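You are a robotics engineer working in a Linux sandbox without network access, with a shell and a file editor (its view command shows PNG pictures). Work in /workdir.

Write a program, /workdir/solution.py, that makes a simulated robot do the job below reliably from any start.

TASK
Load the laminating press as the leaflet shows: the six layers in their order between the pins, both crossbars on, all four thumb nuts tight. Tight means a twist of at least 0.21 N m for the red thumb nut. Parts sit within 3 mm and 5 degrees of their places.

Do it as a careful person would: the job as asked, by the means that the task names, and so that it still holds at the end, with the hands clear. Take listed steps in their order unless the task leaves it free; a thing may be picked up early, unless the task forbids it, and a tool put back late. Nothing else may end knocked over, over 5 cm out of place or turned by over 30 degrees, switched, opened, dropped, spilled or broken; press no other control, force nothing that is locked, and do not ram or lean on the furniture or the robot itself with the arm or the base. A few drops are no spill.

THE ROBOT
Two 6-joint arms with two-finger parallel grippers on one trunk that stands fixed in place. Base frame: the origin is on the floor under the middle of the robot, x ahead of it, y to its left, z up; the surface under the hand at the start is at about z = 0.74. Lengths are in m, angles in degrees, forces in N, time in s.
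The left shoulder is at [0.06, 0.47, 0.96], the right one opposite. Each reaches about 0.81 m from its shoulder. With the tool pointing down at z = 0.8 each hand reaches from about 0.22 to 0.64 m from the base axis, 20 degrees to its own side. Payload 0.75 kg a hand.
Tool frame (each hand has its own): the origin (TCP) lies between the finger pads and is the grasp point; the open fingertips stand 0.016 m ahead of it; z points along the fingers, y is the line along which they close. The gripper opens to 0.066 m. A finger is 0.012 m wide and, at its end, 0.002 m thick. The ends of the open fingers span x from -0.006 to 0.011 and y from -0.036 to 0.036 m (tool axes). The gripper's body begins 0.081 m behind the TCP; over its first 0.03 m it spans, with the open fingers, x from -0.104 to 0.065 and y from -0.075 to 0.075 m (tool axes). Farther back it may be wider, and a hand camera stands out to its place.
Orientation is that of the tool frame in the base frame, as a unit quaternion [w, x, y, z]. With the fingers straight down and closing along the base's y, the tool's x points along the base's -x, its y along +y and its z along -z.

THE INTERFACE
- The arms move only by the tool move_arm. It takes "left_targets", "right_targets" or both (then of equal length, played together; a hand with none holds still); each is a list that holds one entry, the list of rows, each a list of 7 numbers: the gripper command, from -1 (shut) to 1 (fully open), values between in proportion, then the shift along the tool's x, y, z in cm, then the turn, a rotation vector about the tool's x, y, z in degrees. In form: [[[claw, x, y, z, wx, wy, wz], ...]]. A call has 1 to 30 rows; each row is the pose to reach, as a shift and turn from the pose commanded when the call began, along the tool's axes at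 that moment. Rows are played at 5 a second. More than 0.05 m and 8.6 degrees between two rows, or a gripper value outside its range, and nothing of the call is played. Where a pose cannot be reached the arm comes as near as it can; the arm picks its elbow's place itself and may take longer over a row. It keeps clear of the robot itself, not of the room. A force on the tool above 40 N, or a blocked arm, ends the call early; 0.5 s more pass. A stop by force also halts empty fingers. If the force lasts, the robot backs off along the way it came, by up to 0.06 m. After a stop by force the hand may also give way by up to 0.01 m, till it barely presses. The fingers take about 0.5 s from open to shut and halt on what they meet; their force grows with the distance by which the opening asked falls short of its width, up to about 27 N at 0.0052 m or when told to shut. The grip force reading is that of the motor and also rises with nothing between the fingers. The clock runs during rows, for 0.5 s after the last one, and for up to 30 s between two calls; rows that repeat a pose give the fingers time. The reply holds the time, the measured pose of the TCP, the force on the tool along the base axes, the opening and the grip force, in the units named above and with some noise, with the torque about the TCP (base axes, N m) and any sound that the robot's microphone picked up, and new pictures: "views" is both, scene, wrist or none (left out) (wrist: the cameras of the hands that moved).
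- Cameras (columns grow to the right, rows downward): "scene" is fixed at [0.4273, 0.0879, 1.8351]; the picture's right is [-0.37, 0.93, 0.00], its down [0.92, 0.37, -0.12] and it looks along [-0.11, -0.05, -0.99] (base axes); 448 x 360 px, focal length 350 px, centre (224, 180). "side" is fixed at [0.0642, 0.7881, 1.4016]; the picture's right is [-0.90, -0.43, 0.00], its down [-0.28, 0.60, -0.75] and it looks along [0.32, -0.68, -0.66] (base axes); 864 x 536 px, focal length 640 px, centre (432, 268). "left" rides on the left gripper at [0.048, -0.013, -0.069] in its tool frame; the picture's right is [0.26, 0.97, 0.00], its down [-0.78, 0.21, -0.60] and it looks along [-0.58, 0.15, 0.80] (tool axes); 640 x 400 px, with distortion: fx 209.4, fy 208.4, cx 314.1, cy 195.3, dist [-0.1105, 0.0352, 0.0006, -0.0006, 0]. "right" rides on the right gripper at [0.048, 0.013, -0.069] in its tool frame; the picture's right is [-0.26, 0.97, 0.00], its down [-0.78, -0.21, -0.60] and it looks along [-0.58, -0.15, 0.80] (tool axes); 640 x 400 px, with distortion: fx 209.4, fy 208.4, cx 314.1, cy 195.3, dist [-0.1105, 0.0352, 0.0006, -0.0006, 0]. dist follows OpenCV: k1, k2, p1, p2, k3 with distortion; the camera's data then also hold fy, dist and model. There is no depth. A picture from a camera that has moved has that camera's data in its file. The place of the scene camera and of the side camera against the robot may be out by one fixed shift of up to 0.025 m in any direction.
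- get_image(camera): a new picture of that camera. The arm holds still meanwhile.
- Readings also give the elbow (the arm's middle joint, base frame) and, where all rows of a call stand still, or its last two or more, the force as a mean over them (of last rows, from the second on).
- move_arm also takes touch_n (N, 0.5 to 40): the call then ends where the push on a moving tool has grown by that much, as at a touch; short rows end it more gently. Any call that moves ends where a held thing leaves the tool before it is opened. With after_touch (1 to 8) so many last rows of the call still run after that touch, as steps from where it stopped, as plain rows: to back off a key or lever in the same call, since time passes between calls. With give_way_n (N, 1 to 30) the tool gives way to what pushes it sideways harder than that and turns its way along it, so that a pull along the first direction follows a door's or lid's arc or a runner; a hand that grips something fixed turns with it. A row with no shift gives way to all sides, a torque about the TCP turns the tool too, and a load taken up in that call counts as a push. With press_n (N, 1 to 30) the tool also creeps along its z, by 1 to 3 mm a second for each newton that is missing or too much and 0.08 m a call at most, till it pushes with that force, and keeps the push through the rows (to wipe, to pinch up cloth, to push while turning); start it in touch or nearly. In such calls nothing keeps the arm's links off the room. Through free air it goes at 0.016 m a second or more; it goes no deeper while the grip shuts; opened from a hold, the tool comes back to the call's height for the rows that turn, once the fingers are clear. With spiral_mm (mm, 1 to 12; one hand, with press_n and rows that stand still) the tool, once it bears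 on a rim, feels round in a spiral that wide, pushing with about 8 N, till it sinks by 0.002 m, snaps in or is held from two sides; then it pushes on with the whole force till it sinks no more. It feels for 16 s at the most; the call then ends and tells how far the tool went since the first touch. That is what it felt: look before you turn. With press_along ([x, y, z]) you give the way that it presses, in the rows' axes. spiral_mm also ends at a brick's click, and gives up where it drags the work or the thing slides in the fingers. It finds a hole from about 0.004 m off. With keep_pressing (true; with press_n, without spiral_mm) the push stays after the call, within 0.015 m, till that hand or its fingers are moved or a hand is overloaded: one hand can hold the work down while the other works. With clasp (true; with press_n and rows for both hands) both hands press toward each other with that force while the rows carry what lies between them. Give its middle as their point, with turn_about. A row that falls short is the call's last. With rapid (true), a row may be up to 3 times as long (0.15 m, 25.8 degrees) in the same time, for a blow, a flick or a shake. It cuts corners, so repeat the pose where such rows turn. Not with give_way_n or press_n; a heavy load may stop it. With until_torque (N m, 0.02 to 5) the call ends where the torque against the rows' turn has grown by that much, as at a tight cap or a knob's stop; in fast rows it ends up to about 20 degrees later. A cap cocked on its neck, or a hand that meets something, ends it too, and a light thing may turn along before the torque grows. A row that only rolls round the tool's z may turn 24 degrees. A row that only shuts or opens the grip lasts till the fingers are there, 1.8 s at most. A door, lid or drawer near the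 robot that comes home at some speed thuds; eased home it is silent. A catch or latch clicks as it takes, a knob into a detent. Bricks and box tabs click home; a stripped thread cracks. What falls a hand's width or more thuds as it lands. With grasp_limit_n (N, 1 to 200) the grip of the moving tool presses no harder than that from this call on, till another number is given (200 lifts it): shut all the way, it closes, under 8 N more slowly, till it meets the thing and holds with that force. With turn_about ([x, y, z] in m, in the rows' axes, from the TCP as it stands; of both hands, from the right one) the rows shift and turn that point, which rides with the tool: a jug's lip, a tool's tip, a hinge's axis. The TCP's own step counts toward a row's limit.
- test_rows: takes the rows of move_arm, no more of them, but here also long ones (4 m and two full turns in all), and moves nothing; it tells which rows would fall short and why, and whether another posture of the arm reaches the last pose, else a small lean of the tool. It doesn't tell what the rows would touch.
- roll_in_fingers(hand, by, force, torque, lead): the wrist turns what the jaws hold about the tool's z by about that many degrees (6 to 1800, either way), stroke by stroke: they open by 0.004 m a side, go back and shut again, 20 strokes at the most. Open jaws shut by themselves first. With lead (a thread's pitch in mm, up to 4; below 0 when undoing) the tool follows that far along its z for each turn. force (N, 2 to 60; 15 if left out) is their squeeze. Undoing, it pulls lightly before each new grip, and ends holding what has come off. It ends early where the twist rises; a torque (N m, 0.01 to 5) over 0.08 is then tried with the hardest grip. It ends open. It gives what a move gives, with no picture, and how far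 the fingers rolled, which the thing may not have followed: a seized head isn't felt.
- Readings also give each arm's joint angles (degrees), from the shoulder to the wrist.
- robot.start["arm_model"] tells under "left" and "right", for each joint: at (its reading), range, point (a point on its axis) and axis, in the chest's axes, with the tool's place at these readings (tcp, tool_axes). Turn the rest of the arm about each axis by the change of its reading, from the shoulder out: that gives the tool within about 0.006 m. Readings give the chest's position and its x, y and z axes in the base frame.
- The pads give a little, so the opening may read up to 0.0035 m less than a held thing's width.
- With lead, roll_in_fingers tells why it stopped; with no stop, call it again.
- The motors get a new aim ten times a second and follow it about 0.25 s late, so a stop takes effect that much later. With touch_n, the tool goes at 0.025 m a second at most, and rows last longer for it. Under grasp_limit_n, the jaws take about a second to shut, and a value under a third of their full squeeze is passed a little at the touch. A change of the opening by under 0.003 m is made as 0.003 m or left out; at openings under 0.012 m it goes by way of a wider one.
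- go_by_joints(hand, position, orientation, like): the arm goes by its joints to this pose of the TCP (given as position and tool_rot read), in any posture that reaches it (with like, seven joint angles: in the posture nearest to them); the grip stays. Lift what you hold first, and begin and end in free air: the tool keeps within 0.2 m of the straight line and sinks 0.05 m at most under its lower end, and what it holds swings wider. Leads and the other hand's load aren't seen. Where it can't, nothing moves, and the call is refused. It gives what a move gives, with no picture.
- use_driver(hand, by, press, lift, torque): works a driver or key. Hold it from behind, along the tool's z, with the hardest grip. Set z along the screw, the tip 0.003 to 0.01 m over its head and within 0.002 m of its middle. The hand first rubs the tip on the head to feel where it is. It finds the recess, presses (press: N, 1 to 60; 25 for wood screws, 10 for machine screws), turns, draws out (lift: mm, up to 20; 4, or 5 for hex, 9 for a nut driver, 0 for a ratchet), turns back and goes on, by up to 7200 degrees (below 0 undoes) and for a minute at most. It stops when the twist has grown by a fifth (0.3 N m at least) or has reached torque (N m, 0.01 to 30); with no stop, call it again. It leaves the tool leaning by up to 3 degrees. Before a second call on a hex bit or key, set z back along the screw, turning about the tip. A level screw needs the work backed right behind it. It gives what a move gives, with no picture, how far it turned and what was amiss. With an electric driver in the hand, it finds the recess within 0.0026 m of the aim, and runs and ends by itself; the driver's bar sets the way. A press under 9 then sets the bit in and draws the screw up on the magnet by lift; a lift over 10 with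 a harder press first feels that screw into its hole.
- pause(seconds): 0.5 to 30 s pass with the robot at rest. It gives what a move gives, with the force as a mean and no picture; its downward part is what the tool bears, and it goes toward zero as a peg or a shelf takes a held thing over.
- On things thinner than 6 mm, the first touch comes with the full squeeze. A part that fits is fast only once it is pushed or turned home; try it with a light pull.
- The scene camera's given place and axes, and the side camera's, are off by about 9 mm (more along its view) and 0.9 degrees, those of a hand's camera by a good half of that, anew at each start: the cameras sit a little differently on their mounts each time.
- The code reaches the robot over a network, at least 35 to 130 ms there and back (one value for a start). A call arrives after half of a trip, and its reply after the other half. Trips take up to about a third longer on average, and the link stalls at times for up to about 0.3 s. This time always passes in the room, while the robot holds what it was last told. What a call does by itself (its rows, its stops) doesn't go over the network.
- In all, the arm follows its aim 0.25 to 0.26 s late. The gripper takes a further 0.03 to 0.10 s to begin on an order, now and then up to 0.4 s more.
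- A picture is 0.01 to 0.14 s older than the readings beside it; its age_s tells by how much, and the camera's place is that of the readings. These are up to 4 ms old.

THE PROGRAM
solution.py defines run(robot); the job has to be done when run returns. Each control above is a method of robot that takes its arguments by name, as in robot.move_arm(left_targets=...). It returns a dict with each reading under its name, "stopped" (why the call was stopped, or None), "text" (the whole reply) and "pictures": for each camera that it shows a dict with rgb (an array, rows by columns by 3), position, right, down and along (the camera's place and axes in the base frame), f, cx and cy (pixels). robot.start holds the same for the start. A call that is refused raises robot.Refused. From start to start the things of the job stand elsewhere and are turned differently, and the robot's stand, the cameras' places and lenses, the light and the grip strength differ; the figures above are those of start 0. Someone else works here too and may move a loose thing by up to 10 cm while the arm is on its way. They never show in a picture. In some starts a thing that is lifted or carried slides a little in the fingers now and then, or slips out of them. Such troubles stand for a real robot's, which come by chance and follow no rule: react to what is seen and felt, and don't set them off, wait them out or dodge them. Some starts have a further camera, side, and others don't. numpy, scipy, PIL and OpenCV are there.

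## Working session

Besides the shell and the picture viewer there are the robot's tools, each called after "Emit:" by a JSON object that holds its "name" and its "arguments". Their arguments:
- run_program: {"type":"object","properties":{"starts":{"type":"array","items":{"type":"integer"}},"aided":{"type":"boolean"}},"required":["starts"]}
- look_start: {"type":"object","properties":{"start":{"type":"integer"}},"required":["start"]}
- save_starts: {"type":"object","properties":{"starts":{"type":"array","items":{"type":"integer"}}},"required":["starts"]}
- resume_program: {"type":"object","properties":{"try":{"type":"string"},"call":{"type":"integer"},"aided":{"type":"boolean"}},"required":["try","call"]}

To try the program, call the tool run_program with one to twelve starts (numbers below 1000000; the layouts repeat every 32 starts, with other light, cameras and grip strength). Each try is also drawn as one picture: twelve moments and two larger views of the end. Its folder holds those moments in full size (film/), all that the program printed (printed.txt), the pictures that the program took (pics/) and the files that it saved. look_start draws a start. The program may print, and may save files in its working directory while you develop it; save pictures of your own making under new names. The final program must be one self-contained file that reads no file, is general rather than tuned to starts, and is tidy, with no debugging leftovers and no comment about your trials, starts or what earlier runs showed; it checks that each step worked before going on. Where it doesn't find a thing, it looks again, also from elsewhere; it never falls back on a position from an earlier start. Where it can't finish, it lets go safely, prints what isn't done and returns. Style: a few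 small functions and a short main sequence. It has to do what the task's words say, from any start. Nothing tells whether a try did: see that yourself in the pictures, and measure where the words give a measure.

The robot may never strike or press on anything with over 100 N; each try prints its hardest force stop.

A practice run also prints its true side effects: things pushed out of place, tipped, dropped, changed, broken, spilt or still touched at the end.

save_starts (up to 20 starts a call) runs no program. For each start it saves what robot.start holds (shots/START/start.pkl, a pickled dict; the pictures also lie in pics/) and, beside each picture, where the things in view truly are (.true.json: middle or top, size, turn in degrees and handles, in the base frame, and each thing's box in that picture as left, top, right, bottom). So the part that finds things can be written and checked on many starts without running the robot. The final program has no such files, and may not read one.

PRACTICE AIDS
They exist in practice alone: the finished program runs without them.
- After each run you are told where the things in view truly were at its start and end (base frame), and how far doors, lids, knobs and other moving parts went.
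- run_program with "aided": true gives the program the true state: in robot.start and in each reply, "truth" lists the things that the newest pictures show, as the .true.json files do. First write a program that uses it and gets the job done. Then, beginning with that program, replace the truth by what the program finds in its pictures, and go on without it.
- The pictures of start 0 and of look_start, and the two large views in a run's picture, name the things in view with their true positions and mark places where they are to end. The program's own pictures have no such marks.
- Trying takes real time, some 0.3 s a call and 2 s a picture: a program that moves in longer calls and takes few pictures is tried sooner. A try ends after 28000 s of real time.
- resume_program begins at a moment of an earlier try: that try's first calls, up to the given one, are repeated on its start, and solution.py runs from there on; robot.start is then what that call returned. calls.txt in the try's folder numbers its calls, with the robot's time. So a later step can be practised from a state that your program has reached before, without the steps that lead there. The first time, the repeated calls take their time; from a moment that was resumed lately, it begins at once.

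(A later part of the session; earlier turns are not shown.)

```bash
cd /workdir && cat src/p3*.py src/p4*.py src/p5*.py
```

```text
# ---------------------------------------------------------------- the arms

FULL_OPENING, FINGER_END = 0.066, 0.016
DOWN = turn(y=180)
LOWEST = np.array([-170, -100, 26, -100, 12, -170])
HIGHEST = np.array([170, 69, 152, 100, 122, 170])


def finger_edges(opening):
    """Points and directions of the fingers' silhouette in the hand's camera, in the tool frame."""
    lines = [((8.1, 0.1, 16), (-2.0, 0.1, 16), 8), ((8.1, 1.4, 16), (13.1, 17.3, -14), 20),
             ((-2.0, 0.1, 16), (-23.4, 6.1, -44), 40)]
    points = np.vstack([np.linspace(a, b, n + 2)[1:-1] for a, b, n in lines]) / 1000 + (0, opening / 2, 0)
    steps = np.vstack([[np.subtract(b, a) / n] * n for a, b, n in lines]) / 1000
    return np.vstack([points, points * (1, -1, 1)]), np.vstack([steps, steps * (1, -1, 1)])


def finger_blind(side):
    """What a finger hides from the hand's camera."""
    corners = [(8, 0, 16), (-2, 0, 16), (9, 2, 16), (-29, 7.5, -60), (20, 7.5, -60), (15, 3, -14),
               (30, 60, -40), (-29, 60, -40), (30, 60, -60), (-29, 60, -60)]
    return Solid(np.multiply(corners, (0.001, 0.001 * side, 0.001)), spacing=1)


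class Arm:
    """One arm. Poses are true ones: the readings, corrected by what the calibration found."""

    def __init__(self, robot, side):
        self.robot, self.side, self.sign = robot, side, 1 if side == "right" else -1
        model = robot.start["arm_model"][side]
        shoulder, elbow, wrist = np.array(model["point"])[[1, 3, 5]]
        self.shoulder = shoulder + np.round(robot.start["chest position"], 3)
        self.upper, self.forearm, self.hand = norm(elbow - shoulder), norm(wrist - elbow), norm(model["tcp"] - wrist)
        ahead, _, up = apply(turn(z=-self.sign * model["at"][0]), elbow - shoulder)
        self.kink = np.degrees(np.arctan2(ahead, up)) - model["at"][1]
        self.bias, self.drift, self.base = np.zeros(6), np.zeros(6), np.eye(4)
        self.blinds = {side: finger_blind(side) for side in (-1, 1)}
        self.claw, self.table_colour = 1.0, 0.0
        self.load = self.grasp = None
        self.read(robot.start)
        self.aim = self.joints.copy()
        self.mount = inv(self.pose) @ camera_pose(robot.start["pictures"][side])

    def forward(self, joints):
        a, b, c, d, e, f = joints * np.array([self.sign, 1, 1, self.sign, 1, self.sign])
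        return (shift(*self.shoulder) @ turn(z=a) @ turn(y=b + self.kink) @ shift(z=self.upper) @ turn(y=c - self.kink)
                @ shift(z=self.forearm) @ turn(z=d) @ turn(y=e) @ turn(z=f) @ shift(z=self.hand))

    def pose_at(self, joints):
        return self.base @ self.forward(joints + self.bias)

    def joints_for(self, pose):
        x, y, z = pose[:3, 3] - self.base[:3, 3] - self.hand * pose[:3, 2] - self.shoulder
        bend = np.arccos(np.clip((x * x + y * y + z * z - self.upper ** 2 - self.forearm ** 2)
                                 / (2 * self.upper * self.forearm), -1, 1))
        rise = np.arctan2(np.hypot(x, y), z) - np.arctan2(np.sin(bend), self.upper / self.forearm + np.cos(bend))
        swing, rise, bend = np.degrees([np.arctan2(y, x), rise, bend])
        w = (turn(z=swing) @ turn(y=rise + bend)).T @ pose
        roll, pitch, twist = np.degrees([np.arctan2(w[1, 2], w[0, 2]), np.arccos(w[2, 2]), np.arctan2(w[2, 1], -w[2, 0])])
        return np.array([self.sign * swing, rise - self.kink, bend + self.kink,
                         self.sign * roll, pitch, self.sign * twist]) - self.bias

    def reaches(self, pose):
        joints = self.joints_for(pose)
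        return bool(((joints > LOWEST) & (joints < HIGHEST)).all())

    def read(self, reply):
        """Takes in a reply. The coarse joint readings are refined by the finer one of the position."""
        self.reply, self.opening = reply, reply[self.side + "_opening"]
        joints = np.delete(np.array(reply[self.side + "_joint angles"], float), 2)
        here = self.forward(joints)[:3, 3]
        rates = np.array([self.forward(joints + step)[:3, 3] - here for step in np.eye(6) * 0.01]).T / 0.01
        miss = reply[self.side + "_position"] - here
        self.joints = joints + rates.T @ np.linalg.solve(rates @ rates.T + np.eye(3) * 2e-5, miss)
        self.pose = self.pose_at(self.joints)

    def play(self, aims, **options):
        """Sends joint aims as rows. Tells whether they all ran."""
        for first in range(0, len(aims), 30):
            part, origin = aims[first:first + 30], self.forward(self.aim)
            rows = [[self.claw, *(gap(origin, self.forward(aim)) * np.repeat([100, 1], 3)).tolist()] for aim in part]
            reply = self.robot.move_arm(**{self.side + "_targets": [rows]}, **options)
            self.read(reply)
            self.aim = part[-1]
            if reply["stopped"] or "out of reach" in reply["text"]:
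                self.aim = self.joints.copy()
                return False
        return True

    def anchor(self):
        """Orders the present pose outright, so that the pose from which rows count is known exactly."""
        pose = self.forward(self.aim)
        rotation = np.roll(Rotation.from_matrix(pose[:3, :3]).as_quat(), 1)
        self.read(self.robot.go_by_joints(hand=self.side, position=pose[:3, 3].tolist(), orientation=rotation.tolist(),
                                          like=np.insert(self.aim, 2, 0).tolist()))

    def lag(self, joints, way):
        """How far sag and friction keep the joints from their aims when they move that way (-1, 0 or 1)."""
        radius = norm((self.forward(joints)[:3, 3] - self.shoulder)[:2])
        sag = np.array([0, 3.2 * radius - 0.2, 0.4, 0, 0, -0.05])
        return self.drift + sag - way * np.array([0.14, 1.9 * radius + 0.18, 0.38, 0.15, 0.26, 0.17])

    def follow(self, path, rest=1, **options):
        """Goes through joint angles, leading each joint by its lag. Tells which joints were to move."""
        aims, reached, way = [self.aim], self.joints.copy(), np.zeros(6)
        for joints in path:
            moving = abs(joints - reached) > 0.04
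            way[moving], reached[moving] = np.sign(joints - reached)[moving], joints[moving]
            aim = np.clip(reached - self.lag(reached, way), LOWEST - (4, 3, 10, 30, 8, 4), HIGHEST + (4, 0.6, 6, 30, 3, 4))
            step = gap(self.forward(aims[-1]), self.forward(aim))
            aims += list(np.linspace(aims[-1], aim, 2 + int(max(norm(step[:3]) / 0.045, norm(step[3:]) / 8)))[1:])
        if not self.play(aims[1:] + aims[-1:] * rest, **options):
            raise Trouble(f"the {self.side} arm was stopped on its way")
        return way != 0

    def path_to(self, pose, speed):
        """Joint angles along an arc round the shoulder, eased at both ends."""
        def polar(of):
            x, y, z = of[:3, 3] - self.shoulder
            swing = np.degrees(np.arctan2(y, x))
            return np.r_[swing, np.hypot(x, y), z, apply(turn(z=-swing), of[:3, 2])]

        first, last = np.r_[polar(self.pose), self.joints[5]], np.r_[polar(pose), self.joints_for(pose)[5]]
        travel = norm(pose[:3, 3] - self.pose[:3, 3]) / (0.2 * speed)
        rows = int(np.ceil(1.5 * max(travel, (abs(last - first)[[0, 6]].sum() + 60 * norm((last - first)[3:6])) / 10)))
        path = []
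        for share in (1 - np.cos(np.linspace(0, np.pi, rows + 1)[1:])) / 2:
            swing, radius, height, *axis, twist = first + (last - first) * share
            frame = shift(radius, 0, height)
            frame[:3, 2] = axis / norm(axis)
            path.append(np.r_[self.joints_for(shift(*self.shoulder) @ turn(z=swing) @ frame)[:5], twist])
        return path

    def move(self, pose, speed=0.2):
        if speed > 0.05:
            self.drift = np.zeros(6)
        self.follow(self.path_to(pose, speed), rest=1 if speed > 0.05 else 4)

    def trimmed(self, pose):
        """Joint angles that bring the tool over the pose by the wrist alone, which has the least friction."""
        def place(at):
            return np.r_[at[:2, 3] + FINGER_END * at[:2, 2], turn_of(at @ inv(pose))[2]]

        wrist = np.eye(6)[3:]
        rates = np.array([place(self.pose_at(self.joints + step)) - place(self.pose) for step in wrist]).T
        return self.joints + np.clip(np.linalg.solve(rates, place(pose) - place(self.pose)), -2, 2) @ wrist

    def settle(self, pose, within=0.0005):
        """Corrects until the tool is at the pose."""
        for _ in range(10):
            miss = gap(self.pose, pose)
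            offset = (pose - self.pose)[:3] @ (0, 0, FINGER_END, 1)
            if norm(offset[:2]) > 0.002 or abs(offset[2]) > 0.0008 + within or norm(miss[3:5]) > 0.8:
                joints = self.joints_for(pose)
            elif norm(offset[:2]) > within or abs(miss[5]) > 500 * within:
                joints = self.trimmed(pose)
            else:
                return
            moved = self.follow(np.linspace(self.joints, joints, 3)[1:], rest=4)
            self.drift += 0.4 * moved * np.clip(self.joints - joints, -0.3, 0.3)

    def relax(self):
        """Aims at the present pose, so that the arm neither pushes nor creeps."""
        self.follow([self.joints])

    def roll(self, angle):
        """Turns the last joint to that angle, clockwise seen from above. Gives the twist that it meets."""
        last = np.r_[self.aim[:5], self.sign * angle]
        if not self.play([*np.linspace(self.aim, last, 2 + int(norm(last - self.aim) / 23))[1:], last], until_torque=0.6):
            raise Trouble(f"the {self.side} wrist was stopped")
        return self.reply[self.side + "_ft_torque"][2]

    def wiggle(self):
        """Circles the wrist a little, so that a part that bears on a rim finds its way in."""
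        self.play([self.aim + 0.8 * np.sin(t / 6) * np.r_[0, 0, 0, np.cos(t), np.sin(t), np.sin(1.7 * t)]
                   for t in np.linspace(0, 6 * np.pi, 25)] + [self.aim] * 2)

    def grip(self, opening, force=200):
        self.claw = float(np.clip(2 * opening / FULL_OPENING - 1, -1, 1))
        for _ in range(3):
            self.play([self.aim] * (1 if opening else 2), grasp_limit_n=force)
            if abs(self.opening - opening) < 0.003 or self.reply[self.side + "_gripper_force"] > 6:
                return

    def look(self):
        reply = self.robot.get_image(camera=self.side)
        blinds = [(self.pose @ shift(y=side * self.opening / 2), solid) for side, solid in self.blinds.items()]
        return View(reply["pictures"][self.side], self.pose @ self.mount, self.table_colour, blinds)


def camera_pose(picture):
    pose = shift(*picture["position"])
    pose[:3, :3] = Rotation.from_matrix(np.c_[picture["right"], picture["down"], picture["along"]]).as_matrix()
    return pose


def upright(arm, x, y, z, twist=0.0):
    """The tool pointing down at a place, with the arm's last joint at about that angle."""
    swing = np.degrees(np.arctan2(y - arm.shoulder[1], x - arm.shoulder[0]))
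    return shift(x, y, z) @ turn(z=swing - arm.sign * twist) @ DOWN


def park(arm):
    """Takes the arm up and out to its side, where it hides nothing."""
    aside = upright(arm, arm.shoulder[0] + 0.03, arm.shoulder[1] - arm.sign * 0.3, TABLE + 0.28)
    if norm(arm.pose[:3, 3] - aside[:3, 3]) > 0.06:
        arm.move(aside)
        arm.anchor()


# ---------------------------------------------------------------- calibration

def find_mount(arm, view):
    """Where the camera sits on the hand, by the fingers in its picture, and how well they fit."""
    edges, spread = finger_edges(arm.opening), np.repeat([0.01, 0.5], 3)
    fits = [view.fit_outline(lambda _: edges, arm.pose @ shift(*start), arm.pose, spread, (12, 8, 5, 3, 2))
            for start in itertools.product((-0.006, 0, 0.006), repeat=3)]
    tool, share = max(fits, key=lambda fit: fit[1])
    return inv(tool) @ view.pose, share


def solve_errors(arm, bed, sightings):
    """Finds the joint offsets, base shift and camera mount that explain the sightings of the bed."""
    def misses(errors):
        arm.bias, arm.base, arm.mount = errors[:6], shift(*errors[6:9]), nudge(np.eye(4), errors[9:]) @ arm.finger_mount
        return np.concatenate([weight @ gap(seen, inv(arm.pose_at(joints) @ arm.mount) @ bed.pose)
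                               for joints, seen, weight in sightings] + [errors / spread])

    spread = np.array([1.5, 0.4, 0.4, 3, 3, 3, 0.03, 0.03, 0.004, 0.0002, 0.0002, 0.0003, 0.2, 0.2, 0.2])
    misses(least_squares(misses, np.zeros(15), x_scale=spread, loss="soft_l1").x)
    arm.pose = arm.pose_at(arm.joints)


def calibrate(arm, bed):
    """Looks at the bed with the wrist turned in several ways and learns the arm's errors from it."""
    toward = bed.pose[:2, 3] - arm.shoulder[:2]
    sightings, mounts = [], []
    for back, height, twist in ((0.06, 0.25, 0), (0.08, 0.19, -50), (0, 0.23, -130), (0.14, 0.18, 0),
                                (0, 0.23, 130), (0.02, 0.18, 60)):
        x, y = arm.shoulder[:2] + arm.base[:2, 3] + toward / norm(toward) * (min(norm(toward), 0.55) - back)
        arm.move(upright(arm, x, y, TABLE + height, twist))
        view = arm.look()
        if len(mounts) < 3:
            mounts.append(find_mount(arm, view))
            arm.finger_mount = max(mounts, key=lambda mount: mount[1])[0]
        guess = bed.pose
        if not sightings:
            view.balance((x, y))
            arm.table_colour = view.table_colour
            guess, _ = view.search(bed, bed.pose[:2, 3], (0.09, 0.09), BED_TOP, 0.003)
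            guess = guess @ turn(z=180 * (guess[:3, 0] @ bed.pose[:3, 0] < 0))
        starts = [nudge(guess, step) for step in np.random.default_rng(0).normal(size=(4, 6)) * np.repeat([0.003, 1.5], 3)]
        seen, share = view.fit(bed, guess, np.repeat([0.02, 4], 3), starts=starts, reaches=(12, 8, 6, 4, 3, 3, 2, 2))
        note('calib', arm.side, round(share, 2), gap(bed.pose, seen), mounts[-1][1])  #DBG
        if share > 0.55:
            doubt = inv(view.certainty) + np.diag(np.repeat([0.0003, 0.12], 3) ** 2)
            sightings.append((arm.joints, inv(view.pose) @ seen, np.linalg.cholesky(inv(doubt)).T))
            solve_errors(arm, bed, sightings)
    note('bias', arm.bias, arm.base[:3, 3], gap(arm.finger_mount, arm.mount))  #DBG
    if len(sightings) < 3:
        raise Trouble(f"the {arm.side} hand's camera does not make out the press bed")


# ---------------------------------------------------------------- the bench

MIDDLE, HALF, CELL = np.array([0.5, 0.0]), np.array([0.45, 0.75]), 0.002
REST_TOP, CARRY_HEIGHT = TABLE + 0.014, BED_TOP + STUD_TOP + 0.042
STRIP_COLOURS = {"green", "plywood", "white", "black"}


def cells(points):
    """Indices into the maps of the table."""
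    index = np.rint((points[..., :2] - MIDDLE + HALF) / CELL).astype(int)
    return tuple(np.moveaxis(np.clip(index, 0, np.rint(2 * HALF / CELL).astype(int) - 1), -1, 0))


def height_map(things, margin=2):
    heights = np.full(np.rint(2 * HALF / CELL).astype(int), TABLE - 0.008)
    for thing in things:
        points = apply(thing.pose, thing.surface)
        np.maximum.at(heights, cells(points), points[:, 2])
    return cv2.dilate(heights, cv2.getStructuringElement(cv2.MORPH_ELLIPSE, (2 * margin + 1,) * 2))


def facing(pose, like):
    """Of the two poses of a symmetric thing the one that points like the other."""
    return pose @ turn(z=180 * (pose[:3, 0] @ like[:3, 0] < 0))


def find_leaflet(view):
    """The pose of the leaning sheet, from the near edge of the largest white patch."""
    points = floor_grid(MIDDLE, HALF, TABLE, CELL)
    white = np.uint8((view.materials(points)["white"] > 0.5) & view.sees(points))
    patch = max(cv2.findContours(white, cv2.RETR_EXTERNAL, cv2.CHAIN_APPROX_SIMPLE)[0], key=cv2.contourArea)
    corners = cv2.approxPolyDP(cv2.convexHull(patch), 4, True)[:, 0, ::-1] * CELL + MIDDLE - HALF
    sides = [(a, b) for a, b in zip(corners, np.roll(corners, 1, 0)) if abs(a - b)[1] > 0.15]
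    left, right = sorted(min(sides, key=lambda side: sum(side)[0]), key=lambda corner: -corner[1])
    foot = shift(*(left + right) / 2, TABLE) @ turn(z=np.degrees(np.arctan2(*(right - left)[::-1])))
    return foot @ turn(x=63) @ shift(y=0.1485)


class Bench:
    """The arms, and the things where they were seen last."""

    def __init__(self, robot, parts):
        self.robot, self.arms = robot, [Arm(robot, "left"), Arm(robot, "right")]
        self.bed, self.leaflet, self.parts = press_bed(), leaflet(), parts
        self.rails = Thing("rests", "tan", (0.01, 0.01, 0.01))
        self.rails.pose = np.eye(4)
        self.scene_pose = self.free = None

    def loose(self):
        return [part for part in self.parts if part.seat is None and part.pose is not None]

    def seated(self):
        return [part for part in self.parts if part.seat is not None]

    def all_but(self, *left_out):
        return [thing for thing in [self.bed, self.leaflet, self.rails] + self.loose() + self.seated() if thing not in left_out]

    def set_bed(self, pose):
        self.bed.pose = pose
        for part in self.seated():
            part.pose = pose @ part.seat

    def make_way(self, arm):
        for other in self.arms:
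            if other is not arm:
                park(other)

    def survey(self):
        """Finds everything anew with the scene camera."""
        self.make_way(None)
        picture = self.robot.get_image(camera="scene")["pictures"]["scene"]
        view = View(picture, camera_pose(picture) if self.scene_pose is None else self.scene_pose)
        view.balance(MIDDLE)
        self.leaflet.pose = find_leaflet(view)
        view.blinds = [(self.leaflet.pose @ shift(z=0.02), self.leaflet.solids[0])]
        self.survey_bed(view)
        layers = [part for part in self.seated() if part.guides == PIN_TOP]
        found = [part for part in self.seated() if all(part.seat[2, 3] >= layer.seat[2, 3] for layer in layers)]
        for part in self.parts:
            if part.seat is None:
                is_strip = part.guides == PIN_TOP
                pose, score = view.search(part, MIDDLE, (0.3, 0.6), (REST_TOP if is_strip else TABLE) + part.size[2], 0.003,
                                          STRIP_COLOURS - {part.colour} if is_strip else (),
                                          [other for other in found if other.colour == part.colour])
                note('scene', part.name, pose, score) if score < .5 or part.pose is None or norm((pose - part.pose)[:2, 3]) > .012 else 0  #DBG
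                part.pose = pose if score > 0.03 else None
                found += [part] * (part.pose is not None)
        points = floor_grid(MIDDLE, HALF, TABLE, CELL)
        self.free = cv2.medianBlur(np.uint8((view.materials(points)["table"] > 0.3) & view.sees(points)), 5) > 0
        return view

    def survey_bed(self, view):
        guess, score = view.search(self.bed, MIDDLE - (0.08, 0), (0.2, 0.35), BED_TOP, 0.003,
                                   {part.colour for part in self.seated()})
        pose, share = view.fit(self.bed, guess, (0.02, 0.02, 0.02, 0.1, 0.1, 5), reaches=(4, 3, 2, 2))
        note('scene bed', pose, score, share)  #DBG
        if score < 0.15 and share < 0.6:
            raise Trouble("the press bed is not in sight")
        if self.scene_pose is None:
            view.pose = self.scene_pose = shift(z=BED_TOP - pose[2, 3]) @ view.pose
        self.set_bed(facing(level(pose, BED_TOP), pose if self.bed.pose is None else self.bed.pose))

    def track_bed(self, view, *others):
        """Measures the bed in a hand's picture, searching for it if it has been moved."""
        expected = level(self.bed.pose, BED_TOP)
        for reaches in ((6, 4, 3, 2, 2), (14, 10, 6, 4, 3, 2, 2)):
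            self.set_bed(expected)
            pose, share = view.fit(self.bed, expected, (0.01, 0.01, 0.002, 0.4, 0.4, 3), [*self.seated(), *others], reaches=reaches)
            note('  bed', gap(expected, pose) * MM, share)  #DBG
            if share > 0.55:
                return self.set_bed(pose)
            guess, _ = view.search(self.bed, expected[:2, 3], (0.12, 0.12), BED_TOP, 0.003,
                                   {part.colour for part in [*self.seated(), *others]})
            expected = facing(guess, expected)
        raise Trouble("the press bed is not where it was")


# ---------------------------------------------------------------- planning grasps

def loft(*sections):
    """Points that fill the body through rectangles (z, x from, x to, y from, y to), given in mm."""
    sections = np.array(sections, float)
    spaced = lambda a, b: np.linspace(a, b, 2 + int(np.max(abs(b - a)) / 9))
    return np.array([(x, y, z) for a, b in zip(sections, sections[1:]) for z, x0, x1, y0, y1 in spaced(a, b)
                     for x in spaced(x0, x1) for y in spaced(y0, y1)]) / 1000


FINGER = loft((16, -3, 9, 0, 2), (-14, -13, 15, 3, 17), (-50, -28, 28, 6, 27), (-76, -20, 20, 6, 28))
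BODY = np.vstack([loft((-76, -20, 20, -76, 76), (-100, -28, 28, -76, 76)),
                  loft((-73, 45, 58, -28, 28), (-84, 20, 64, -28, 28)),
                  loft((-97, -102, -95, -24, 24), (-120, -116, -30, -24, 24)),
                  loft((-135, -35, 35, -35, 35), (-170, -35, 35, -35, 35))])


def has_room(arm, tool, opening, heights):
    """Whether the arm can bring the hand straight down to that pose without touching anything."""
    if not (arm.reaches(tool) and arm.reaches(raised(tool))):
        return False
    finger = FINGER + (0, opening / 2, 0)
    points = apply(tool, np.vstack([finger, finger * (1, -1, 1), BODY]))
    clearance = points[:, 2] - heights[cells(points)]
    return clearance[:2 * len(finger)].min() > 0 and clearance[2 * len(finger):].min() > 0.002 \
        and points[2 * len(finger):, 2].min() > REST_TOP + 0.004


def wide(thing):
    """The opening with which the fingers go round a thing."""
    return min(FULL_OPENING, thing.size[1] + 0.014)


def grasps(thing):
    """Tool poses in the thing's frame, each with a cost, the cheapest first."""
    most = 18 if thing.thin else 48
    offsets = [0] if thing.round else np.arange(-0.056, 0.057, 0.008)
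    skews = [0] if thing.round or thing.thin else range(-16, 17, 8)
    depth = min(thing.size[2] + 0.004, 0.01, max(thing.size[2], thing.pose[2, 3] - TABLE) + 0.002)
    found = []
    for offset, lean, skew, yaw in itertools.product(offsets, range(-most, most + 1, 6), skews,
                                                     range(0, 360, 15 if thing.round else 180)):
        tips = shift(offset, 0, -depth) @ turn(x=skew) @ turn(z=yaw) @ turn(y=lean) @ DOWN
        cost = abs(lean) / 12 + abs(skew) / 4 + abs(offset) / 0.016 + (offset / 0.04) ** 2
        found.append((cost, tips @ shift(-0.003, 0, -FINGER_END)))
    return sorted(found, key=lambda grasp: grasp[0])


def alike(thing, pose):
    """The poses that cannot be told from this one."""
    return [pose @ turn(z=yaw) for yaw in range(0, 360, 20 if thing.round else 180)]


def plan_grasp(bench, arm, thing, goal, limit):
    """The cheapest grasp that has room both where the thing lies and at its goal, with its cost."""
    beneath = [other for other in bench.loose() if thing.thin and other.pose[2, 3] < thing.pose[2, 3]]
    here = height_map(bench.all_but(thing, *beneath))
    there = height_map(bench.all_but(thing)) - 0.007 * thing.thin
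    best = (limit, None)
    for cost, grasp in grasps(thing):
        if cost >= best[0]:
            break
        tool = thing.pose @ grasp
        if has_room(arm, tool, wide(thing), here) and plan_goal(arm, thing, grasp, goal, there) is not None:
            best = min(best, (cost + abs(arm.joints_for(tool)[5]) / 500, grasp), key=lambda plan: plan[0])
    return best


def plan_goal(arm, thing, grasp, goal, heights, centre=None):
    """Of the goal's like poses that have room the one from which the camera sees most of the bed."""
    def cost(pose):
        tool = pose @ grasp
        return abs(arm.joints_for(tool)[5]) / 5000 + (0 if centre is None else norm((tool @ arm.mount - centre)[:2, 3]))

    poses = [pose for pose in alike(thing, goal) if arm.reaches(pose @ grasp)]
    return next((pose for pose in sorted(poses, key=cost) if has_room(arm, pose @ grasp, thing.size[1] + 0.008, heights)), None)


def radius(arm, pose):
    return norm((pose[:3, 3] - arm.base[:3, 3] - arm.shoulder)[:2])


def nearest_arm(bench, pose):
    return min(bench.arms, key=lambda arm: radius(arm, pose))


def parking_place(bench, arm, part):
    """A pose on bare table within easy reach, near the part and away from the bed."""
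    points = floor_grid(MIDDLE, HALF, TABLE + part.size[2], CELL)
    reach, from_bed, from_part = (norm((points - at)[..., :2], axis=-1) for at in
                                  (arm.shoulder + arm.base[:3, 3], bench.bed.pose[:3, 3], part.pose[:3, 3]))
    cost = from_part + 3 * np.maximum(0, 0.35 - from_bed) + 9 * ((reach < 0.27) | (reach > 0.55) | (points[..., 0] < 0.3))
    taken = ~bench.free | (height_map(bench.all_but(part)) > TABLE)
    places = []
    for yaw in range(0, 180, 30):
        costs = cost + 9 * (correlate(taken, footprint(part, yaw, CELL, 0.022) < 0) > 0.5)
        at = np.unravel_index(costs.argmin(), costs.shape)
        places.append((costs[at], shift(*points[at]) @ turn(z=yaw)))
    cost, pose = min(places, key=lambda place: place[0])
    if cost > 9:
        raise Trouble(f"there is no room to put the {part.name} down")
    return pose


def stud_grip(bench, stud, heading, heights):
    """An arm and a tool pose to pull a stud that way, as low down as there is room, or None."""
    for height, side in itertools.product((0.03, 0.05, 0.077), (90, -90)):
        tips = shift(*apply(bench.bed.pose, (*stud, height))) @ turn(z=heading + side) @ DOWN
        arm, tool = nearest_arm(bench, tips), tips @ shift(-0.002, 0, -FINGER_END)
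        if has_room(arm, tool, 0.046, heights):
            return arm, tool


def plan_drag(bench, cost_of):
    """The pull on a stud that slides the bed over free table to its cheapest pose: arm, grip and way."""
    bed, heights = bench.bed, height_map(bench.all_but())
    points = floor_grid(MIDDLE, HALF, TABLE, CELL)
    beside = (abs(apply(inv(bed.pose), points)[..., :2]) < bed.size[:2] / 2 + 0.01).all(-1)
    blocked = ~(bench.free | beside) | (height_map(bench.loose()) > TABLE)
    rim = bed.solids[0].edges[0][::3]
    allowed = blocked[cells(apply(bed.pose, rim))].sum() + 2
    best = (cost_of(bed.pose) - 0.003, None)
    for stud, heading in itertools.product(STUDS, range(0, 360, 15)):
        grip = stud_grip(bench, stud, heading, heights)
        pose, step = bed.pose, 0.006 * turn(z=heading)[:3, 0]
        for count in range(1, 15) if grip else ():
            swing = np.degrees(np.cross(pose[:3, :2] @ stud, step)[2] / 0.0103)
            pose = shift(*step) @ pose @ shift(*stud) @ turn(z=swing) @ inv(shift(*stud))
            if blocked[cells(apply(pose, rim))].sum() > allowed or radius(grip[0], shift(*step * count) @ grip[1]) > 0.578:
                break
            cost = cost_of(pose) + 0.0009 * count + 0.0003 * abs(gap(bed.pose, pose)[5])
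            best = min(best, (cost, (*grip, step * count)), key=lambda plan: plan[0])
    return best[1]
```

```bash
cd /workdir && cat src/p6*.py src/p7*.py src/p9*.py src/dbg.py; cat dev/tr.sh dev/ed.py dev/off.py dev/show.py dev/build.py
```

```text
# ---------------------------------------------------------------- handling

EASY_REACH, UPRIGHT_REACH = 0.56, 0.577


def raised(tool):
    return shift(z=max(0.0, CARRY_HEIGHT - tool[2, 3])) @ tool


def rise(arm):
    """Goes straight up, slowly at first."""
    start = arm.pose
    arm.move(shift(z=0.02) @ start, 0.04)
    if start[2, 3] < CARRY_HEIGHT - 0.025:
        arm.move(raised(start), 0.1)


def look_down_on(bench, arm, pose):
    """Takes a picture from above, with the thing's length across it."""
    bench.make_way(arm)
    x, y = toward = (pose[:3, 3] - arm.base[:3, 3] - arm.shoulder)[:2]
    lean = np.degrees(np.arcsin(np.clip((norm(toward) - 0.52) / 0.42, 0, 0.7))) / norm(toward)
    swing = np.degrees(np.arctan2(y, x))
    yaw = swing + wrap(yaw_of(pose) + 90 - swing, 180)
    arm.claw = 1.0
    arm.move(shift(*pose[:2, 3], TABLE + 0.02) @ turn(y * lean, -x * lean) @ turn(z=yaw) @ DOWN @ shift(z=-0.2))
    return arm.look()


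def drag_bed(bench, cost_of):
    """Slides the bed by its studs as long as that lowers the cost of its pose."""
    for _ in range(4):
        plan = plan_drag(bench, cost_of)
        if plan is None:
            return
        arm, grip, way = plan
        before = bench.bed.pose
        bench.track_bed(look_down_on(bench, arm, before))
        grip = level(bench.bed.pose, 0) @ inv(level(before, 0)) @ grip
        if norm((bench.bed.pose - before)[:2, 3]) > 0.008:
            continue
        arm.grip(0.046)
        arm.move(raised(grip))
        arm.move(grip, 0.05)
        arm.grip(0)
        goal = aim = shift(*way) @ grip
        for _ in range(3):
            arm.move(aim, 0.02)
            note('  pulled', (goal - arm.pose)[:3, 3] * 1000, arm.opening)  #DBG
            aim = shift(*np.clip((goal - arm.pose)[:2, 3], -0.008, 0.008)) @ aim
        arm.relax()
        arm.grip(0.046)
        rise(arm)
        bench.set_bed(shift(*way) @ before)
        bench.track_bed(look_down_on(bench, arm, bench.bed.pose))
        note('DRAGGED', arm.side, way, before, bench.bed.pose, cost_of(bench.bed.pose))  #DBG
        bench.free[cells(apply(before, bench.bed.face))] = True
        bench.survey()


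def bring_within_reach(bench, arm, seat, reach):
    """Slides the bed nearer if the seat is beyond that reach, and so that both arms can still get at it."""
    def cost_of(pose):
        return max(reach - 0.015, radius(arm, pose @ seat)) + sum(max(EASY_REACH, radius(each, pose)) for each in bench.arms) / 2

    if radius(arm, bench.bed.pose @ seat) > reach:
        drag_bed(bench, cost_of)


def measure(view, part, others):
    """Finds a loose part near where it was seen last, level unless it is clearly not. Tells how well it fits."""
    is_strip = part.guides == PIN_TOP
    guess, score = view.search(part, part.pose[:2, 3], (0.025, 0.025), part.pose[2, 3], 0.002,
                               STRIP_COLOURS - {part.colour} if is_strip else ())
    if score < 0.03:
        return 0.0
    toward_eye = (view.pose - guess)[:3, 3] / (view.pose - guess)[2, 3]
    starts = [shift(*toward_eye * z) @ guess for z in (-0.014, -0.007, 0.007, 0.014)]
    pose, share = view.fit(part, guess, (0.01, 0.01, 0.008, 0.15, 1, 5), others, starts, (5, 3, 2, 2))
    tilts = [start @ turn(x=roll) for start in (guess, starts[0], starts[-1]) for roll in (-14, 0, 14)]
    tilted = view.fit(part, guess, (0.01, 0.01, 0.008, 6, 6, 5), others, tilts)
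    note('  measure', part.name, guess, score, pose, share, *tilted, truth(part.name, pose))  #DBG
    if tilted[1] > share + 0.15:
        pose, share = tilted
    if share > 0.5:
        part.pose = pose
    return share


def covers(view, upper, lower):
    """Whether one strip lies on the other, by the colour where they cross."""
    points = apply(lower.pose, lower.face)
    crossing = points[(abs(apply(inv(upper.pose), points)[:, :2]) < upper.size[:2] / 2 - 0.001).all(1)]
    if len(crossing) < 3:
        return False
    materials = view.materials(crossing)
    return materials[upper.colour].mean() > materials[lower.colour].mean()


def inspect(bench, arm, part):
    """Measures a part and its neighbours from above. Gives the neighbour that lies on it, if any."""
    view = look_down_on(bench, arm, part.pose)
    near = [other for other in bench.loose() if other is not part
            and part.solids[0].distance(apply(inv(part.pose) @ other.pose, other.face)).min() < 0.04]
    for other in near:
        measure(view, other, [])
    share = measure(view, part, [other for other in near if not other.thin])
    upper = next((other for other in near if covers(view, other, part)), None)
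    if upper is None and share < 0.5:
        raise Trouble(f"the {part.name} is not where it was")
    points = floor_grid(part.pose[:2, 3], (0.12, 0.12), REST_TOP - 0.005, CELL)
    beside = (abs(apply(inv(part.pose), points)[..., :2]) > part.size[:2] / 2 + 0.004).any(-1)
    bench.rails.surface = points[beside & view.sees(points, [part]) & (view.materials(points)["tan"] > 0.6)]
    return upper


def watch(arm, part, grasp, loose=1):
    """Measures how the part sits in the fingers. Gives that grasp and the picture."""
    view, expected = arm.look(), arm.pose @ inv(grasp)
    spread = (0.003, 0.001, 0.003, 2, 5, 0.01 if part.round else 1)
    part.pose, share = view.fit(part, expected, spread, reaches=(5, 3, 2, 2))
    if share < 0.75:
        pivot = grasp @ shift(0.003, 0, FINGER_END)
        starts = [expected @ pivot @ shift(x, 0, z) @ turn(y=pitch) @ inv(pivot)
                  for x, z, pitch in itertools.product((-0.005, 0.005), (-0.003, 0.003), (-20, -10, -4, 4, 10, 20))]
        part.pose, share = view.fit(part, expected, np.multiply(spread, 3), starts=starts)
    note('  watch', gap(expected, part.pose) * MM, share, arm.opening)  #DBG
    if share < 0.5 or not holds(arm, part):
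        raise Trouble(f"the {part.name} has slipped")
    if part.thin:  # it goes between the pins however it is rolled, so the hand need not make up for that
        _, y, z = part.pose[:3, :3].T @ arm.pose[:3, 1]
        part.pose = part.pose @ turn(x=np.degrees(np.arctan(z / y)))
    return inv(part.pose) @ arm.pose, view


def holds(arm, part):
    return arm.claw == -1 and -0.006 < arm.opening - part.size[1] < 0.004


def pick_up(bench, arm, part, grasp):
    """Takes a part and lifts it. Gives the grasp as it came out."""
    arm.move(raised(part.pose @ grasp))
    for _ in range(3):
        arm.move(shift(z=0.025) @ part.pose @ grasp, 0.08)
        expected = part.pose
        spread = (0.004, 0.004, 0.003, 1.5, 1.5, 0.01 if part.round else 2)
        part.pose, share = arm.look().fit(part, expected, spread)
        note('  near', gap(expected, part.pose) * MM, share, truth(part.name, part.pose))  #DBG
        if share < 0.55:
            raise Trouble(f"the {part.name} is not where it was")
        if norm(gap(expected, part.pose)[:3]) < 0.004:
            break
    arm.grip(wide(part))
    arm.move(part.pose @ grasp, 0.01)
    if part.pose[2, 3] > TABLE + 0.008:
        arm.settle(part.pose @ grasp, 0.0015)
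    note('  at', gap(part.pose @ grasp, arm.pose) * MM)  #DBG
    arm.grip(0, 12 if part.thin else 200)
    if not holds(arm, part):
        raise Trouble(f"the fingers missed the {part.name}")
    arm.load, arm.grasp = part, inv(part.pose) @ arm.pose
    rise(arm)
    arm.grasp, _ = watch(arm, part, arm.grasp)


def release(arm):
    arm.grip(arm.load.size[1] + 0.008)
    arm.load = None
    rise(arm)


def set_down(bench, arm, place):
    part = arm.load
    place = plan_goal(arm, part, arm.grasp, place, height_map(bench.all_but(part)))
    if place is None:
        raise Trouble(f"the {part.name} cannot be put down")
    arm.move(raised(place @ arm.grasp))
    arm.grasp, _ = watch(arm, part, arm.grasp)
    arm.move(shift(z=0.016) @ place @ arm.grasp, 0.1)
    arm.move(shift(z=0.002 if part.thin else -0.002) @ place @ arm.grasp, 0.01)
    part.pose = place
    release(arm)


def start_on_guides(bench, arm, seat):
    """Lines the held part up over its pins or studs and lowers it a little. Tells whether it went on."""
    part, bed = arm.load, bench.bed

    def tool(height):
        return bed.pose @ shift(z=part.guides + height + part.size[2] - seat[2, 3]) @ seat @ arm.grasp

    for _ in range(3):
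        aimed = tool(0.007)
        arm.move(aimed, 0.04)
        arm.grasp, view = watch(arm, part, arm.grasp)
        bench.track_bed(view, part)
        if norm(gap(aimed, tool(0.007)) * (1, 1, 1, 0.001, 0.001, 0.002)) < 0.003:
            break
    arm.settle(tool(0.004), 0.001)
    arm.move(tool(-0.008), 0.01)
    note('  entered', gap(tool(-0.008), arm.pose) * MM)  #DBG
    arm.wiggle()
    note('  wiggled', gap(tool(-0.008), arm.pose) * MM)  #DBG
    arm.grasp, _ = watch(arm, part, arm.grasp)
    highest = apply(inv(bed.pose) @ part.pose, part.face * (1, 0, 1))[:, 2].max()
    note('  depth', 1000 * (part.guides + part.size[2] - highest))  #DBG
    return highest < part.guides + part.size[2] - 0.003


def put_in(bench, arm, seat):
    """Carries the held part to its seat on the bed and lets it down there."""
    part, bed = arm.load, bench.bed
    goal = plan_goal(arm, part, arm.grasp, bed.pose @ seat, height_map(bench.all_but(part), 1) - 0.01, bed.pose)
    if goal is None:
        raise Trouble(f"the {part.name} sits badly in the fingers")
    seat = inv(bed.pose) @ goal
    arm.move(raised(goal @ arm.grasp))
    arm.grasp, view = watch(arm, part, arm.grasp)
    bench.track_bed(view, part)
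    if norm((bed.pose @ seat - goal)[:2, 3]) > 0.008:
        return put_in(bench, arm, seat)
    if not any(start_on_guides(bench, arm, seat) for _ in range(6)):
        raise Trouble(f"the {part.name} does not go in")
    arm.move(bed.pose @ shift(z=0.005 if part.thin else 0.003) @ seat @ arm.grasp, 0.02)
    note('  low', gap(bed.pose @ seat @ arm.grasp, arm.pose) * MM)  #DBG
    release(arm)
    check_seat(bench, arm, part, seat)


def check_seat(bench, arm, part, seat):
    view = look_down_on(bench, arm, bench.bed.pose)
    part.seat = seat
    bench.track_bed(view)
    pose, share = view.fit(part, part.pose, (0.001, 0.001, 0.001, 0.3, 0.3, 0.5), reaches=(3, 2, 2))
    note('SEATED', part.name, gap(part.pose, pose) * MM, share, view.shows(part), truth(part.name, pose))  #DBG
    if share < 0.5 or view.shows(part) < 0.3:
        part.seat = None
        raise Trouble(f"the {part.name} does not lie in its place")


def put_aside(bench, part, depth=0):
    """Moves a part to bare table, or else the part that lies on it."""
    arm = nearest_arm(bench, part.pose)
    upper = inspect(bench, arm, part)
    if upper is not None and depth < 2:
        return put_aside(bench, upper, depth + 1)
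    place = parking_place(bench, arm, part)
    cost, grasp = plan_grasp(bench, arm, part, place, 99)
    note('ASIDE', part.name, place, cost)  #DBG
    if grasp is None:
        raise Trouble(f"the {part.name} cannot be gripped")
    pick_up(bench, arm, part, grasp)
    set_down(bench, arm, place)


def load_part(bench, name, seats):
    """Puts the nearest loose part of that name on one of the seats that are still open."""
    parts = [part for part in bench.loose() if part.name == name]
    if not parts:
        raise Trouble(f"no {name} is in sight")
    part = min(parts, key=lambda part: radius(nearest_arm(bench, part.pose), part.pose))
    arm = nearest_arm(bench, part.pose)
    seats = [seat for seat in seats if not any(np.allclose(other.seat[:, 3], seat[:, 3]) for other in bench.seated())]
    seat = min(seats, key=lambda seat: radius(arm, bench.bed.pose @ seat))
    bring_within_reach(bench, arm, seat, UPRIGHT_REACH + (0 if part.thin or part.round else 0.04))
    for _ in range(3):
        upper = inspect(bench, arm, part)
        cost, grasp = (0, None) if upper else plan_grasp(bench, arm, part, bench.bed.pose @ seat, 99)
        note('PLAN', part.name, arm.side, radius(arm, part.pose), radius(arm, bench.bed.pose @ seat), cost, grasp, upper and upper.name)  #DBG
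        if grasp is not None:
            pick_up(bench, arm, part, grasp)
            return put_in(bench, arm, seat)
        put_aside(bench, upper or part)
    raise Trouble(f"the {name} cannot be brought to the press")


def let_go(bench):
    """Puts down what a hand still holds and takes both hands clear."""
    for arm in bench.arms:
        if arm.load is not None and holds(arm, arm.load):
            rise(arm)
            set_down(bench, arm, parking_place(bench, arm, arm.load))
        elif arm.pose[2, 3] < CARRY_HEIGHT - 0.01:
            arm.grip(arm.opening + 0.008)
            rise(arm)
        arm.load = None


def attempt(bench, step, *arguments):
    """Runs a step. When it fails, everything is looked for anew and the step is tried again."""
    for tries_left in range(5, -1, -1):
        try:
            return step(bench, *arguments)
        except (Trouble, bench.robot.Refused) as trouble:
            note('TROUBLE', trouble)  #DBG
            print('TROUBLE', len(LOG), trouble)  #DBG
            if not tries_left:
                raise
            let_go(bench)
            bench.survey()


# ---------------------------------------------------------------- tightening

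BARS_TOP, PITCH, FREE_WAY, STROKE = 0.065, 0.00125, 2200, 320
SNUG, TIGHT = 0.14, 0.45  # readings in N m; they include about 0.06 of the wrist's own friction


def measure_nut(bench, arm, nut):
    """Finds the bed, and how far down its stud the nut has got."""
    view = arm.look()
    bench.track_bed(view)
    starts = [nut.pose @ shift(z=z) for z in (-0.004, 0.004)]
    pose, share = view.fit(nut, nut.pose, (0.001, 0.001, 0.005, 0.3, 0.3, 0.01), starts=starts, reaches=(5, 3, 2, 2))
    note('  nut', gap(nut.pose, pose) * MM, share, nut.seat[2, 3], truth('nut', pose))  #DBG
    if share < 0.5:
        raise Trouble("a thumb nut is not on its stud")
    nut.seat = nut.seat @ shift(z=gap(nut.pose, pose)[2])
    nut.pose = pose


def centre_on_nut(bench, arm, nut):
    measure_nut(bench, arm, nut)
    tool = upright(arm, *nut.pose[:2, 3], bench.bed.pose[2, 3] + BARS_TOP + 0.007 + FINGER_END, arm.sign * arm.joints[5])
    if norm((tool - arm.pose)[:3, 3] * (1, 1, 0.5)) > 0.0015:
        arm.move(tool, 0.03)
        arm.settle(tool, 0.001)
        arm.relax()


def stroke(arm, nut):
    """Turns the nut between the fingers through one stroke, or less if it is tight before. Gives that angle."""
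    arm.roll(-STROKE / 2)
    arm.grip(0)
    if not holds(arm, nut):
        raise Trouble("the fingers missed a thumb nut")
    angle = nut.twist = 0
    while angle < STROKE and nut.twist < TIGHT:
        angle = min(STROKE, angle + (10 if nut.twist > SNUG else max(20, (FREE_WAY - nut.turned - angle) / 2)))
        nut.twist = arm.roll(angle - STROKE / 2)
    note('  stroke', angle, nut.twist, arm.opening)  #DBG
    arm.grip(wide(nut))
    nut.turned += angle
    nut.seat = nut.seat @ shift(z=-PITCH * angle / 360)
    return angle


def screw_down(bench, nut):
    """Turns a nut till it is tight, but by no more than its free way, lest it tip the crossbar."""
    arm = nearest_arm(bench, nut.pose)
    bring_within_reach(bench, arm, nut.seat, UPRIGHT_REACH)
    bench.track_bed(look_down_on(bench, arm, bench.bed.pose))
    arm.grip(wide(nut))
    arm.move(upright(arm, *nut.pose[:2, 3], CARRY_HEIGHT))
    angle = 0
    for _ in range(7):
        centre_on_nut(bench, arm, nut)
        angle += stroke(arm, nut)
        if nut.twist >= TIGHT:
            break
    measure_nut(bench, arm, nut)
    note('SCREWED', angle, nut.twist, nut.seat[2, 3])  #DBG
    rise(arm)
    return angle


def tighten(bench):
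    """Goes round the nuts until none of them gives any more."""
    nuts = sorted((part for part in bench.parts if part.round), key=lambda nut: nut.pose[1, 3])
    for _ in range(5):
        if max([attempt(bench, screw_down, nut) for nut in nuts]) <= 60:
            break
    if any(nut.twist < TIGHT or nut.seat[2, 3] > BARS_TOP + nut.size[2] + 0.003 for nut in nuts):
        raise Trouble("a thumb nut is not tight on its crossbar")


def all_parts():
    cork = lambda: layer("cork pad", "tan", 0.005)
    return [cork(), layer("green backing strip", "green", 0.002), layer("plywood core", "plywood", 0.015),
            layer("white laminate strip", "white", 0.002), cork(), layer("black caul", "black", 0.018),
            crossbar(), crossbar(), thumb_nut(), thumb_nut(), thumb_nut(), thumb_nut()]


def steps(parts):
    """For each part in its order, its name and the seats on the bed that it may take."""
    height = 0.0
    for part in parts:
        if part.guides == PIN_TOP:
            height += part.size[2]
            yield part.name, [shift(z=height)]
        elif part.round:
            yield part.name, [shift(x, y, STUD_TOP) for x, y in STUDS]
        else:
            yield part.name, [shift(x, 0, height + part.size[2]) @ turn(z=90) for x, _ in STUDS[::2]]


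def run(robot):
    bench = Bench(robot, all_parts())
    bench.survey()
    for arm in bench.arms:
        bench.make_way(arm)
        calibrate(arm, bench.bed)
    for name, seats in steps(bench.parts):
        attempt(bench, load_part, name, seats)
        save(bench)  #DBG
    tighten(bench)
    bench.make_way(None)
    print('DONE')  #DBG
import pickle, time, traceback
np.set_printoptions(precision=4, suppress=True, linewidth=200)
LOG, TRACE, VIEWS = [], [], []
MM = np.repeat([1000, 1], 3)


def note(*a):
    def f(v):
        if isinstance(v, np.ndarray) and v.shape == (4, 4):
            return f"<{v[0,3]:.4f} {v[1,3]:.4f} {v[2,3]:.4f} y{yaw_of(v):.1f} t{tilt_of(v):.1f}>"
        if isinstance(v, (float, np.floating)): return f"{v:.4g}"
        if isinstance(v, np.ndarray) and v.ndim == 1: return '[' + ' '.join(f"{x:.4f}".rstrip('0') if abs(x) < .1 else f"{x:.2f}" for x in v) + ']'
        return str(v)
    TRACE.append(f"{len(LOG)} v{len(VIEWS) - 1}: " + ' '.join(f(v) for v in a))


class Spy:
    def __init__(self, robot):
        self.robot, self.start, self.Refused = robot, robot.start, robot.Refused

    def __getattr__(self, name):
        def call(**kw):
            r = getattr(self.robot, name)(**kw)
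            LOG.append((name, kw, {k: v for k, v in r.items() if k != 'pictures'}))
            odd = [l for l in r['text'].split('\n') if not l.startswith(('left_', 'right_', 'time', 'chest')) and 'allow a turn' not in l]
            if odd and name != 'get_image': note('  TEXT', name, ' | '.join(odd)[:400])
            return r
        return call


_init, _fit = View.__init__, View.fit


def _vinit(self, *a, **k):
    _init(self, *a, **k)
    self.rec = dict(call=len(LOG), picture=self.picture, pose=self.pose, table_colour=self.table_colour,
                    blinds=[p for p, s in self.blinds], fits=[])
    VIEWS.append(self.rec)


def _vfit(self, thing, expected, spread, others=(), *a, **k):
    pose, share = _fit(self, thing, expected, spread, others, *a, **k)
    self.rec['fits'].append(dict(name=thing.name, expected=expected, spread=spread, pose=pose, share=share, cam=self.pose,
                                 others=[(o.name, o.pose) for o in others],
                                 uv=np.float32(self.project(apply(pose, self.outline(thing, pose, others)[0])))))
    return pose, share


View.__init__, View.fit = _vinit, _vfit


def truth(name, near=None):
    for n, kw, r in LOG[::-1]:
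        c = [t for t in r.get('truth') or [] if name in t['name']]
        if c:
            if near is not None: c = [min(c, key=lambda t: norm(np.subtract(t['centre'], near[:3, 3])))]
            return [(t['centre'], t['yaw'], t['tilt']) for t in c]


def save(bench):
    st = dict(bed=bench.bed.pose, leaflet=bench.leaflet.pose, scene_pose=bench.scene_pose, free=np.packbits(bench.free),
              parts=[(p.pose, p.seat) for p in bench.parts],
              arms=[{k: getattr(a, k) for k in ('bias', 'base', 'mount', 'aim', 'table_colour', 'claw', 'shoulder', 'upper', 'forearm', 'hand', 'kink', 'joints', 'pose', 'opening', 'drift', 'side', 'sign')} for a in bench.arms])
    STATES[len(LOG)] = pickle.loads(pickle.dumps(st))


STATES = {}
_run = run


def run(robot):
    t0 = time.process_time()
    try:
        _run(Spy(robot))
    except Exception:
        TRACE.append(traceback.format_exc()); print(traceback.format_exc().splitlines()[-1])
    finally:
        note('cpu', time.process_time() - t0)
        open('trace.txt', 'w').write('\n'.join(TRACE) + '\n')
        for v in VIEWS:
            v['picture'] = dict(v['picture']); v['picture']['rgb'] = cv2.imencode('.jpg', np.asarray(v['picture']['rgb']), [cv2.IMWRITE_JPEG_QUALITY, 96, cv2.IMWRITE_JPEG_SAMPLING_FACTOR, cv2.IMWRITE_JPEG_SAMPLING_FACTOR_444])[1]
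        pickle.dump(dict(log=LOG, views=VIEWS, states=STATES), open('log.pkl', 'wb'))


def restore(robot, st=None):
    import base64, zlib
    st = st or pickle.loads(zlib.decompress(base64.b64decode(STATE)))
    b = Bench.__new__(Bench)
    b.robot, b.bed, b.leaflet, b.parts, b.arms = robot, press_bed(), leaflet(), all_parts(), []
    b.rails = Thing('rests', 'tan', (0.01, 0.01, 0.01)); b.rails.pose = np.eye(4)
    b.bed.pose, b.leaflet.pose, b.scene_pose = st['bed'], st['leaflet'], st['scene_pose']
    shape = floor_grid(MIDDLE, HALF, TABLE, CELL).shape[:2]
    b.free = np.unpackbits(st['free'])[:shape[0] * shape[1]].reshape(shape) > 0
    for p, (pose, seat) in zip(b.parts, st['parts']): p.pose, p.seat = pose, seat
    for d in st['arms']:
        a = Arm.__new__(Arm); a.__dict__.update(d); a.robot = robot; a.load = a.grasp = None
        a.blinds = {side: finger_blind(side) for side in (-1, 1)}
        b.arms.append(a)
    return b
#!/bin/bash
# tr.sh RUN [pattern]
grep -E "${2:-SEATED|PLAN|DRAG|TEXT|ASIDE|cpu|TROUBLE|SCREWED|Error|Trouble}" /workdir/runs/$1*/trace.txt | cut -c1-${3:-170}
import glob
def rep(a,b,count=1):
    hits=[p for p in sorted(glob.glob('/workdir/src/*.py')) if a in open(p).read()]
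    assert len(hits)==1,(hits,a[:80])
    s=open(hits[0]).read(); assert count==0 or s.count(a)==count,(s.count(a),a[:80])
    open(hits[0],'w').write(s.replace(a,b))
def fn(name,new):
    """replace a top-level function or a method (name starts with 4 spaces)"""
    import re
    ind=name[:len(name)-len(name.lstrip())];name=name.strip()
    pat=re.compile(r'^'+ind+r'def '+name+r'\(.*?\n(?=\n*(?:'+(r' {0,4}' if ind else '')+r'\S|\Z))',re.S|re.M)
    hits=[p for p in sorted(glob.glob('/workdir/src/p*.py')) if pat.search(open(p).read())]
    assert len(hits)==1,(hits,name)
    s=open(hits[0]).read();m=pat.search(s)
    rest=s[m.end():]
    open(hits[0],'w').write(s[:m.start()]+(new.strip('\n')+'\n'+rest if new else rest.lstrip('\n')))
import sys; sys.path.insert(0,'/workdir/dev')
from mat import *
def thing(name,pose=None):
    t=press_bed() if name=='press bed' else leaflet() if name=='leaflet' else next(p for p in all_parts() if p.name==name)
    t.pose=pose; return t
"""show.py run views... : pictures with fits drawn; option z=x0,y0,x1,y1 crop; c=cols; raw"""
import pickle,cv2,numpy as np,sys,glob
sys.path.insert(0,'/workdir/dev')
from mont import mont
a=sys.argv[1:];run=glob.glob(f'/workdir/runs/{a[0]}' + ('' if 'start' in a[0] else '*'))[0]
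opt=dict(x.split('=') for x in a if '=' in x);ids=[int(x) for x in a[1:] if x.lstrip('-').isdigit()]
V=pickle.load(open(run+'/log.pkl','rb'))['views']
cols=int(opt.get('c',2));W=int(opt.get('w',1500))//cols;ims=[];lab=[]
for i in ids:
    r=V[i];im=cv2.imdecode(r['picture']['rgb'],1)
    x0,y0,x1,y1=map(int,opt['z'].split(',')) if 'z' in opt else (0,0,im.shape[1],im.shape[0])
    k=W/(x1-x0);im=cv2.resize(im[y0:y1,x0:x1],None,fx=k,fy=k,interpolation=cv2.INTER_CUBIC)
    if 'raw' not in a:
      for f,c in zip(r['fits'],[(255,0,255),(0,255,0),(0,255,255),(255,255,0),(0,0,255),(255,0,0)]*9):
        for u in (f['uv']-(x0,y0)+.5)*k-.5: cv2.circle(im,tuple(np.int32(np.round(u*16))),10,c,-1,cv2.LINE_AA,4)
    ims.append(im);lab.append(f"{i} "+' '.join(f"{f['name'][:5]} {f['share']:.2f}" for f in r['fits'][:8]))
mont(ims,'/workdir/pics/a.png',cols,W,ims[0].shape[0],lab)
"""build.py [exp.py] [--final] [resume=RUN:CALL]"""
import sys,glob,os,pickle,base64,zlib
os.chdir('/workdir')
final='--final' in sys.argv
parts=sorted(glob.glob('src/p*.py'))+[a for a in sys.argv[1:] if a.endswith('.py')]+([] if final else ['src/dbg.py'])
s=''.join(open(p).read() for p in parts)
if final: s=''.join(l for l in s.splitlines(True) if '#DBG' not in l).rstrip()+'\n'
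if not final: open('dev/sol.py','w').write(s)
for a in sys.argv:
    if a.startswith('resume='):
        run,call=a[7:].split(':')
        st=pickle.load(open(glob.glob(f'runs/{run}'+('' if 'start' in run else '*'))[0]+'/log.pkl','rb'))['states']
        if int(call) not in st: print(sorted(st))
        s+=f"\nSTATE = {base64.b64encode(zlib.compress(pickle.dumps(st[int(call)])))!r}\n"
open('solution.py','w').write(s)
print(len(s.splitlines()),'lines')
```

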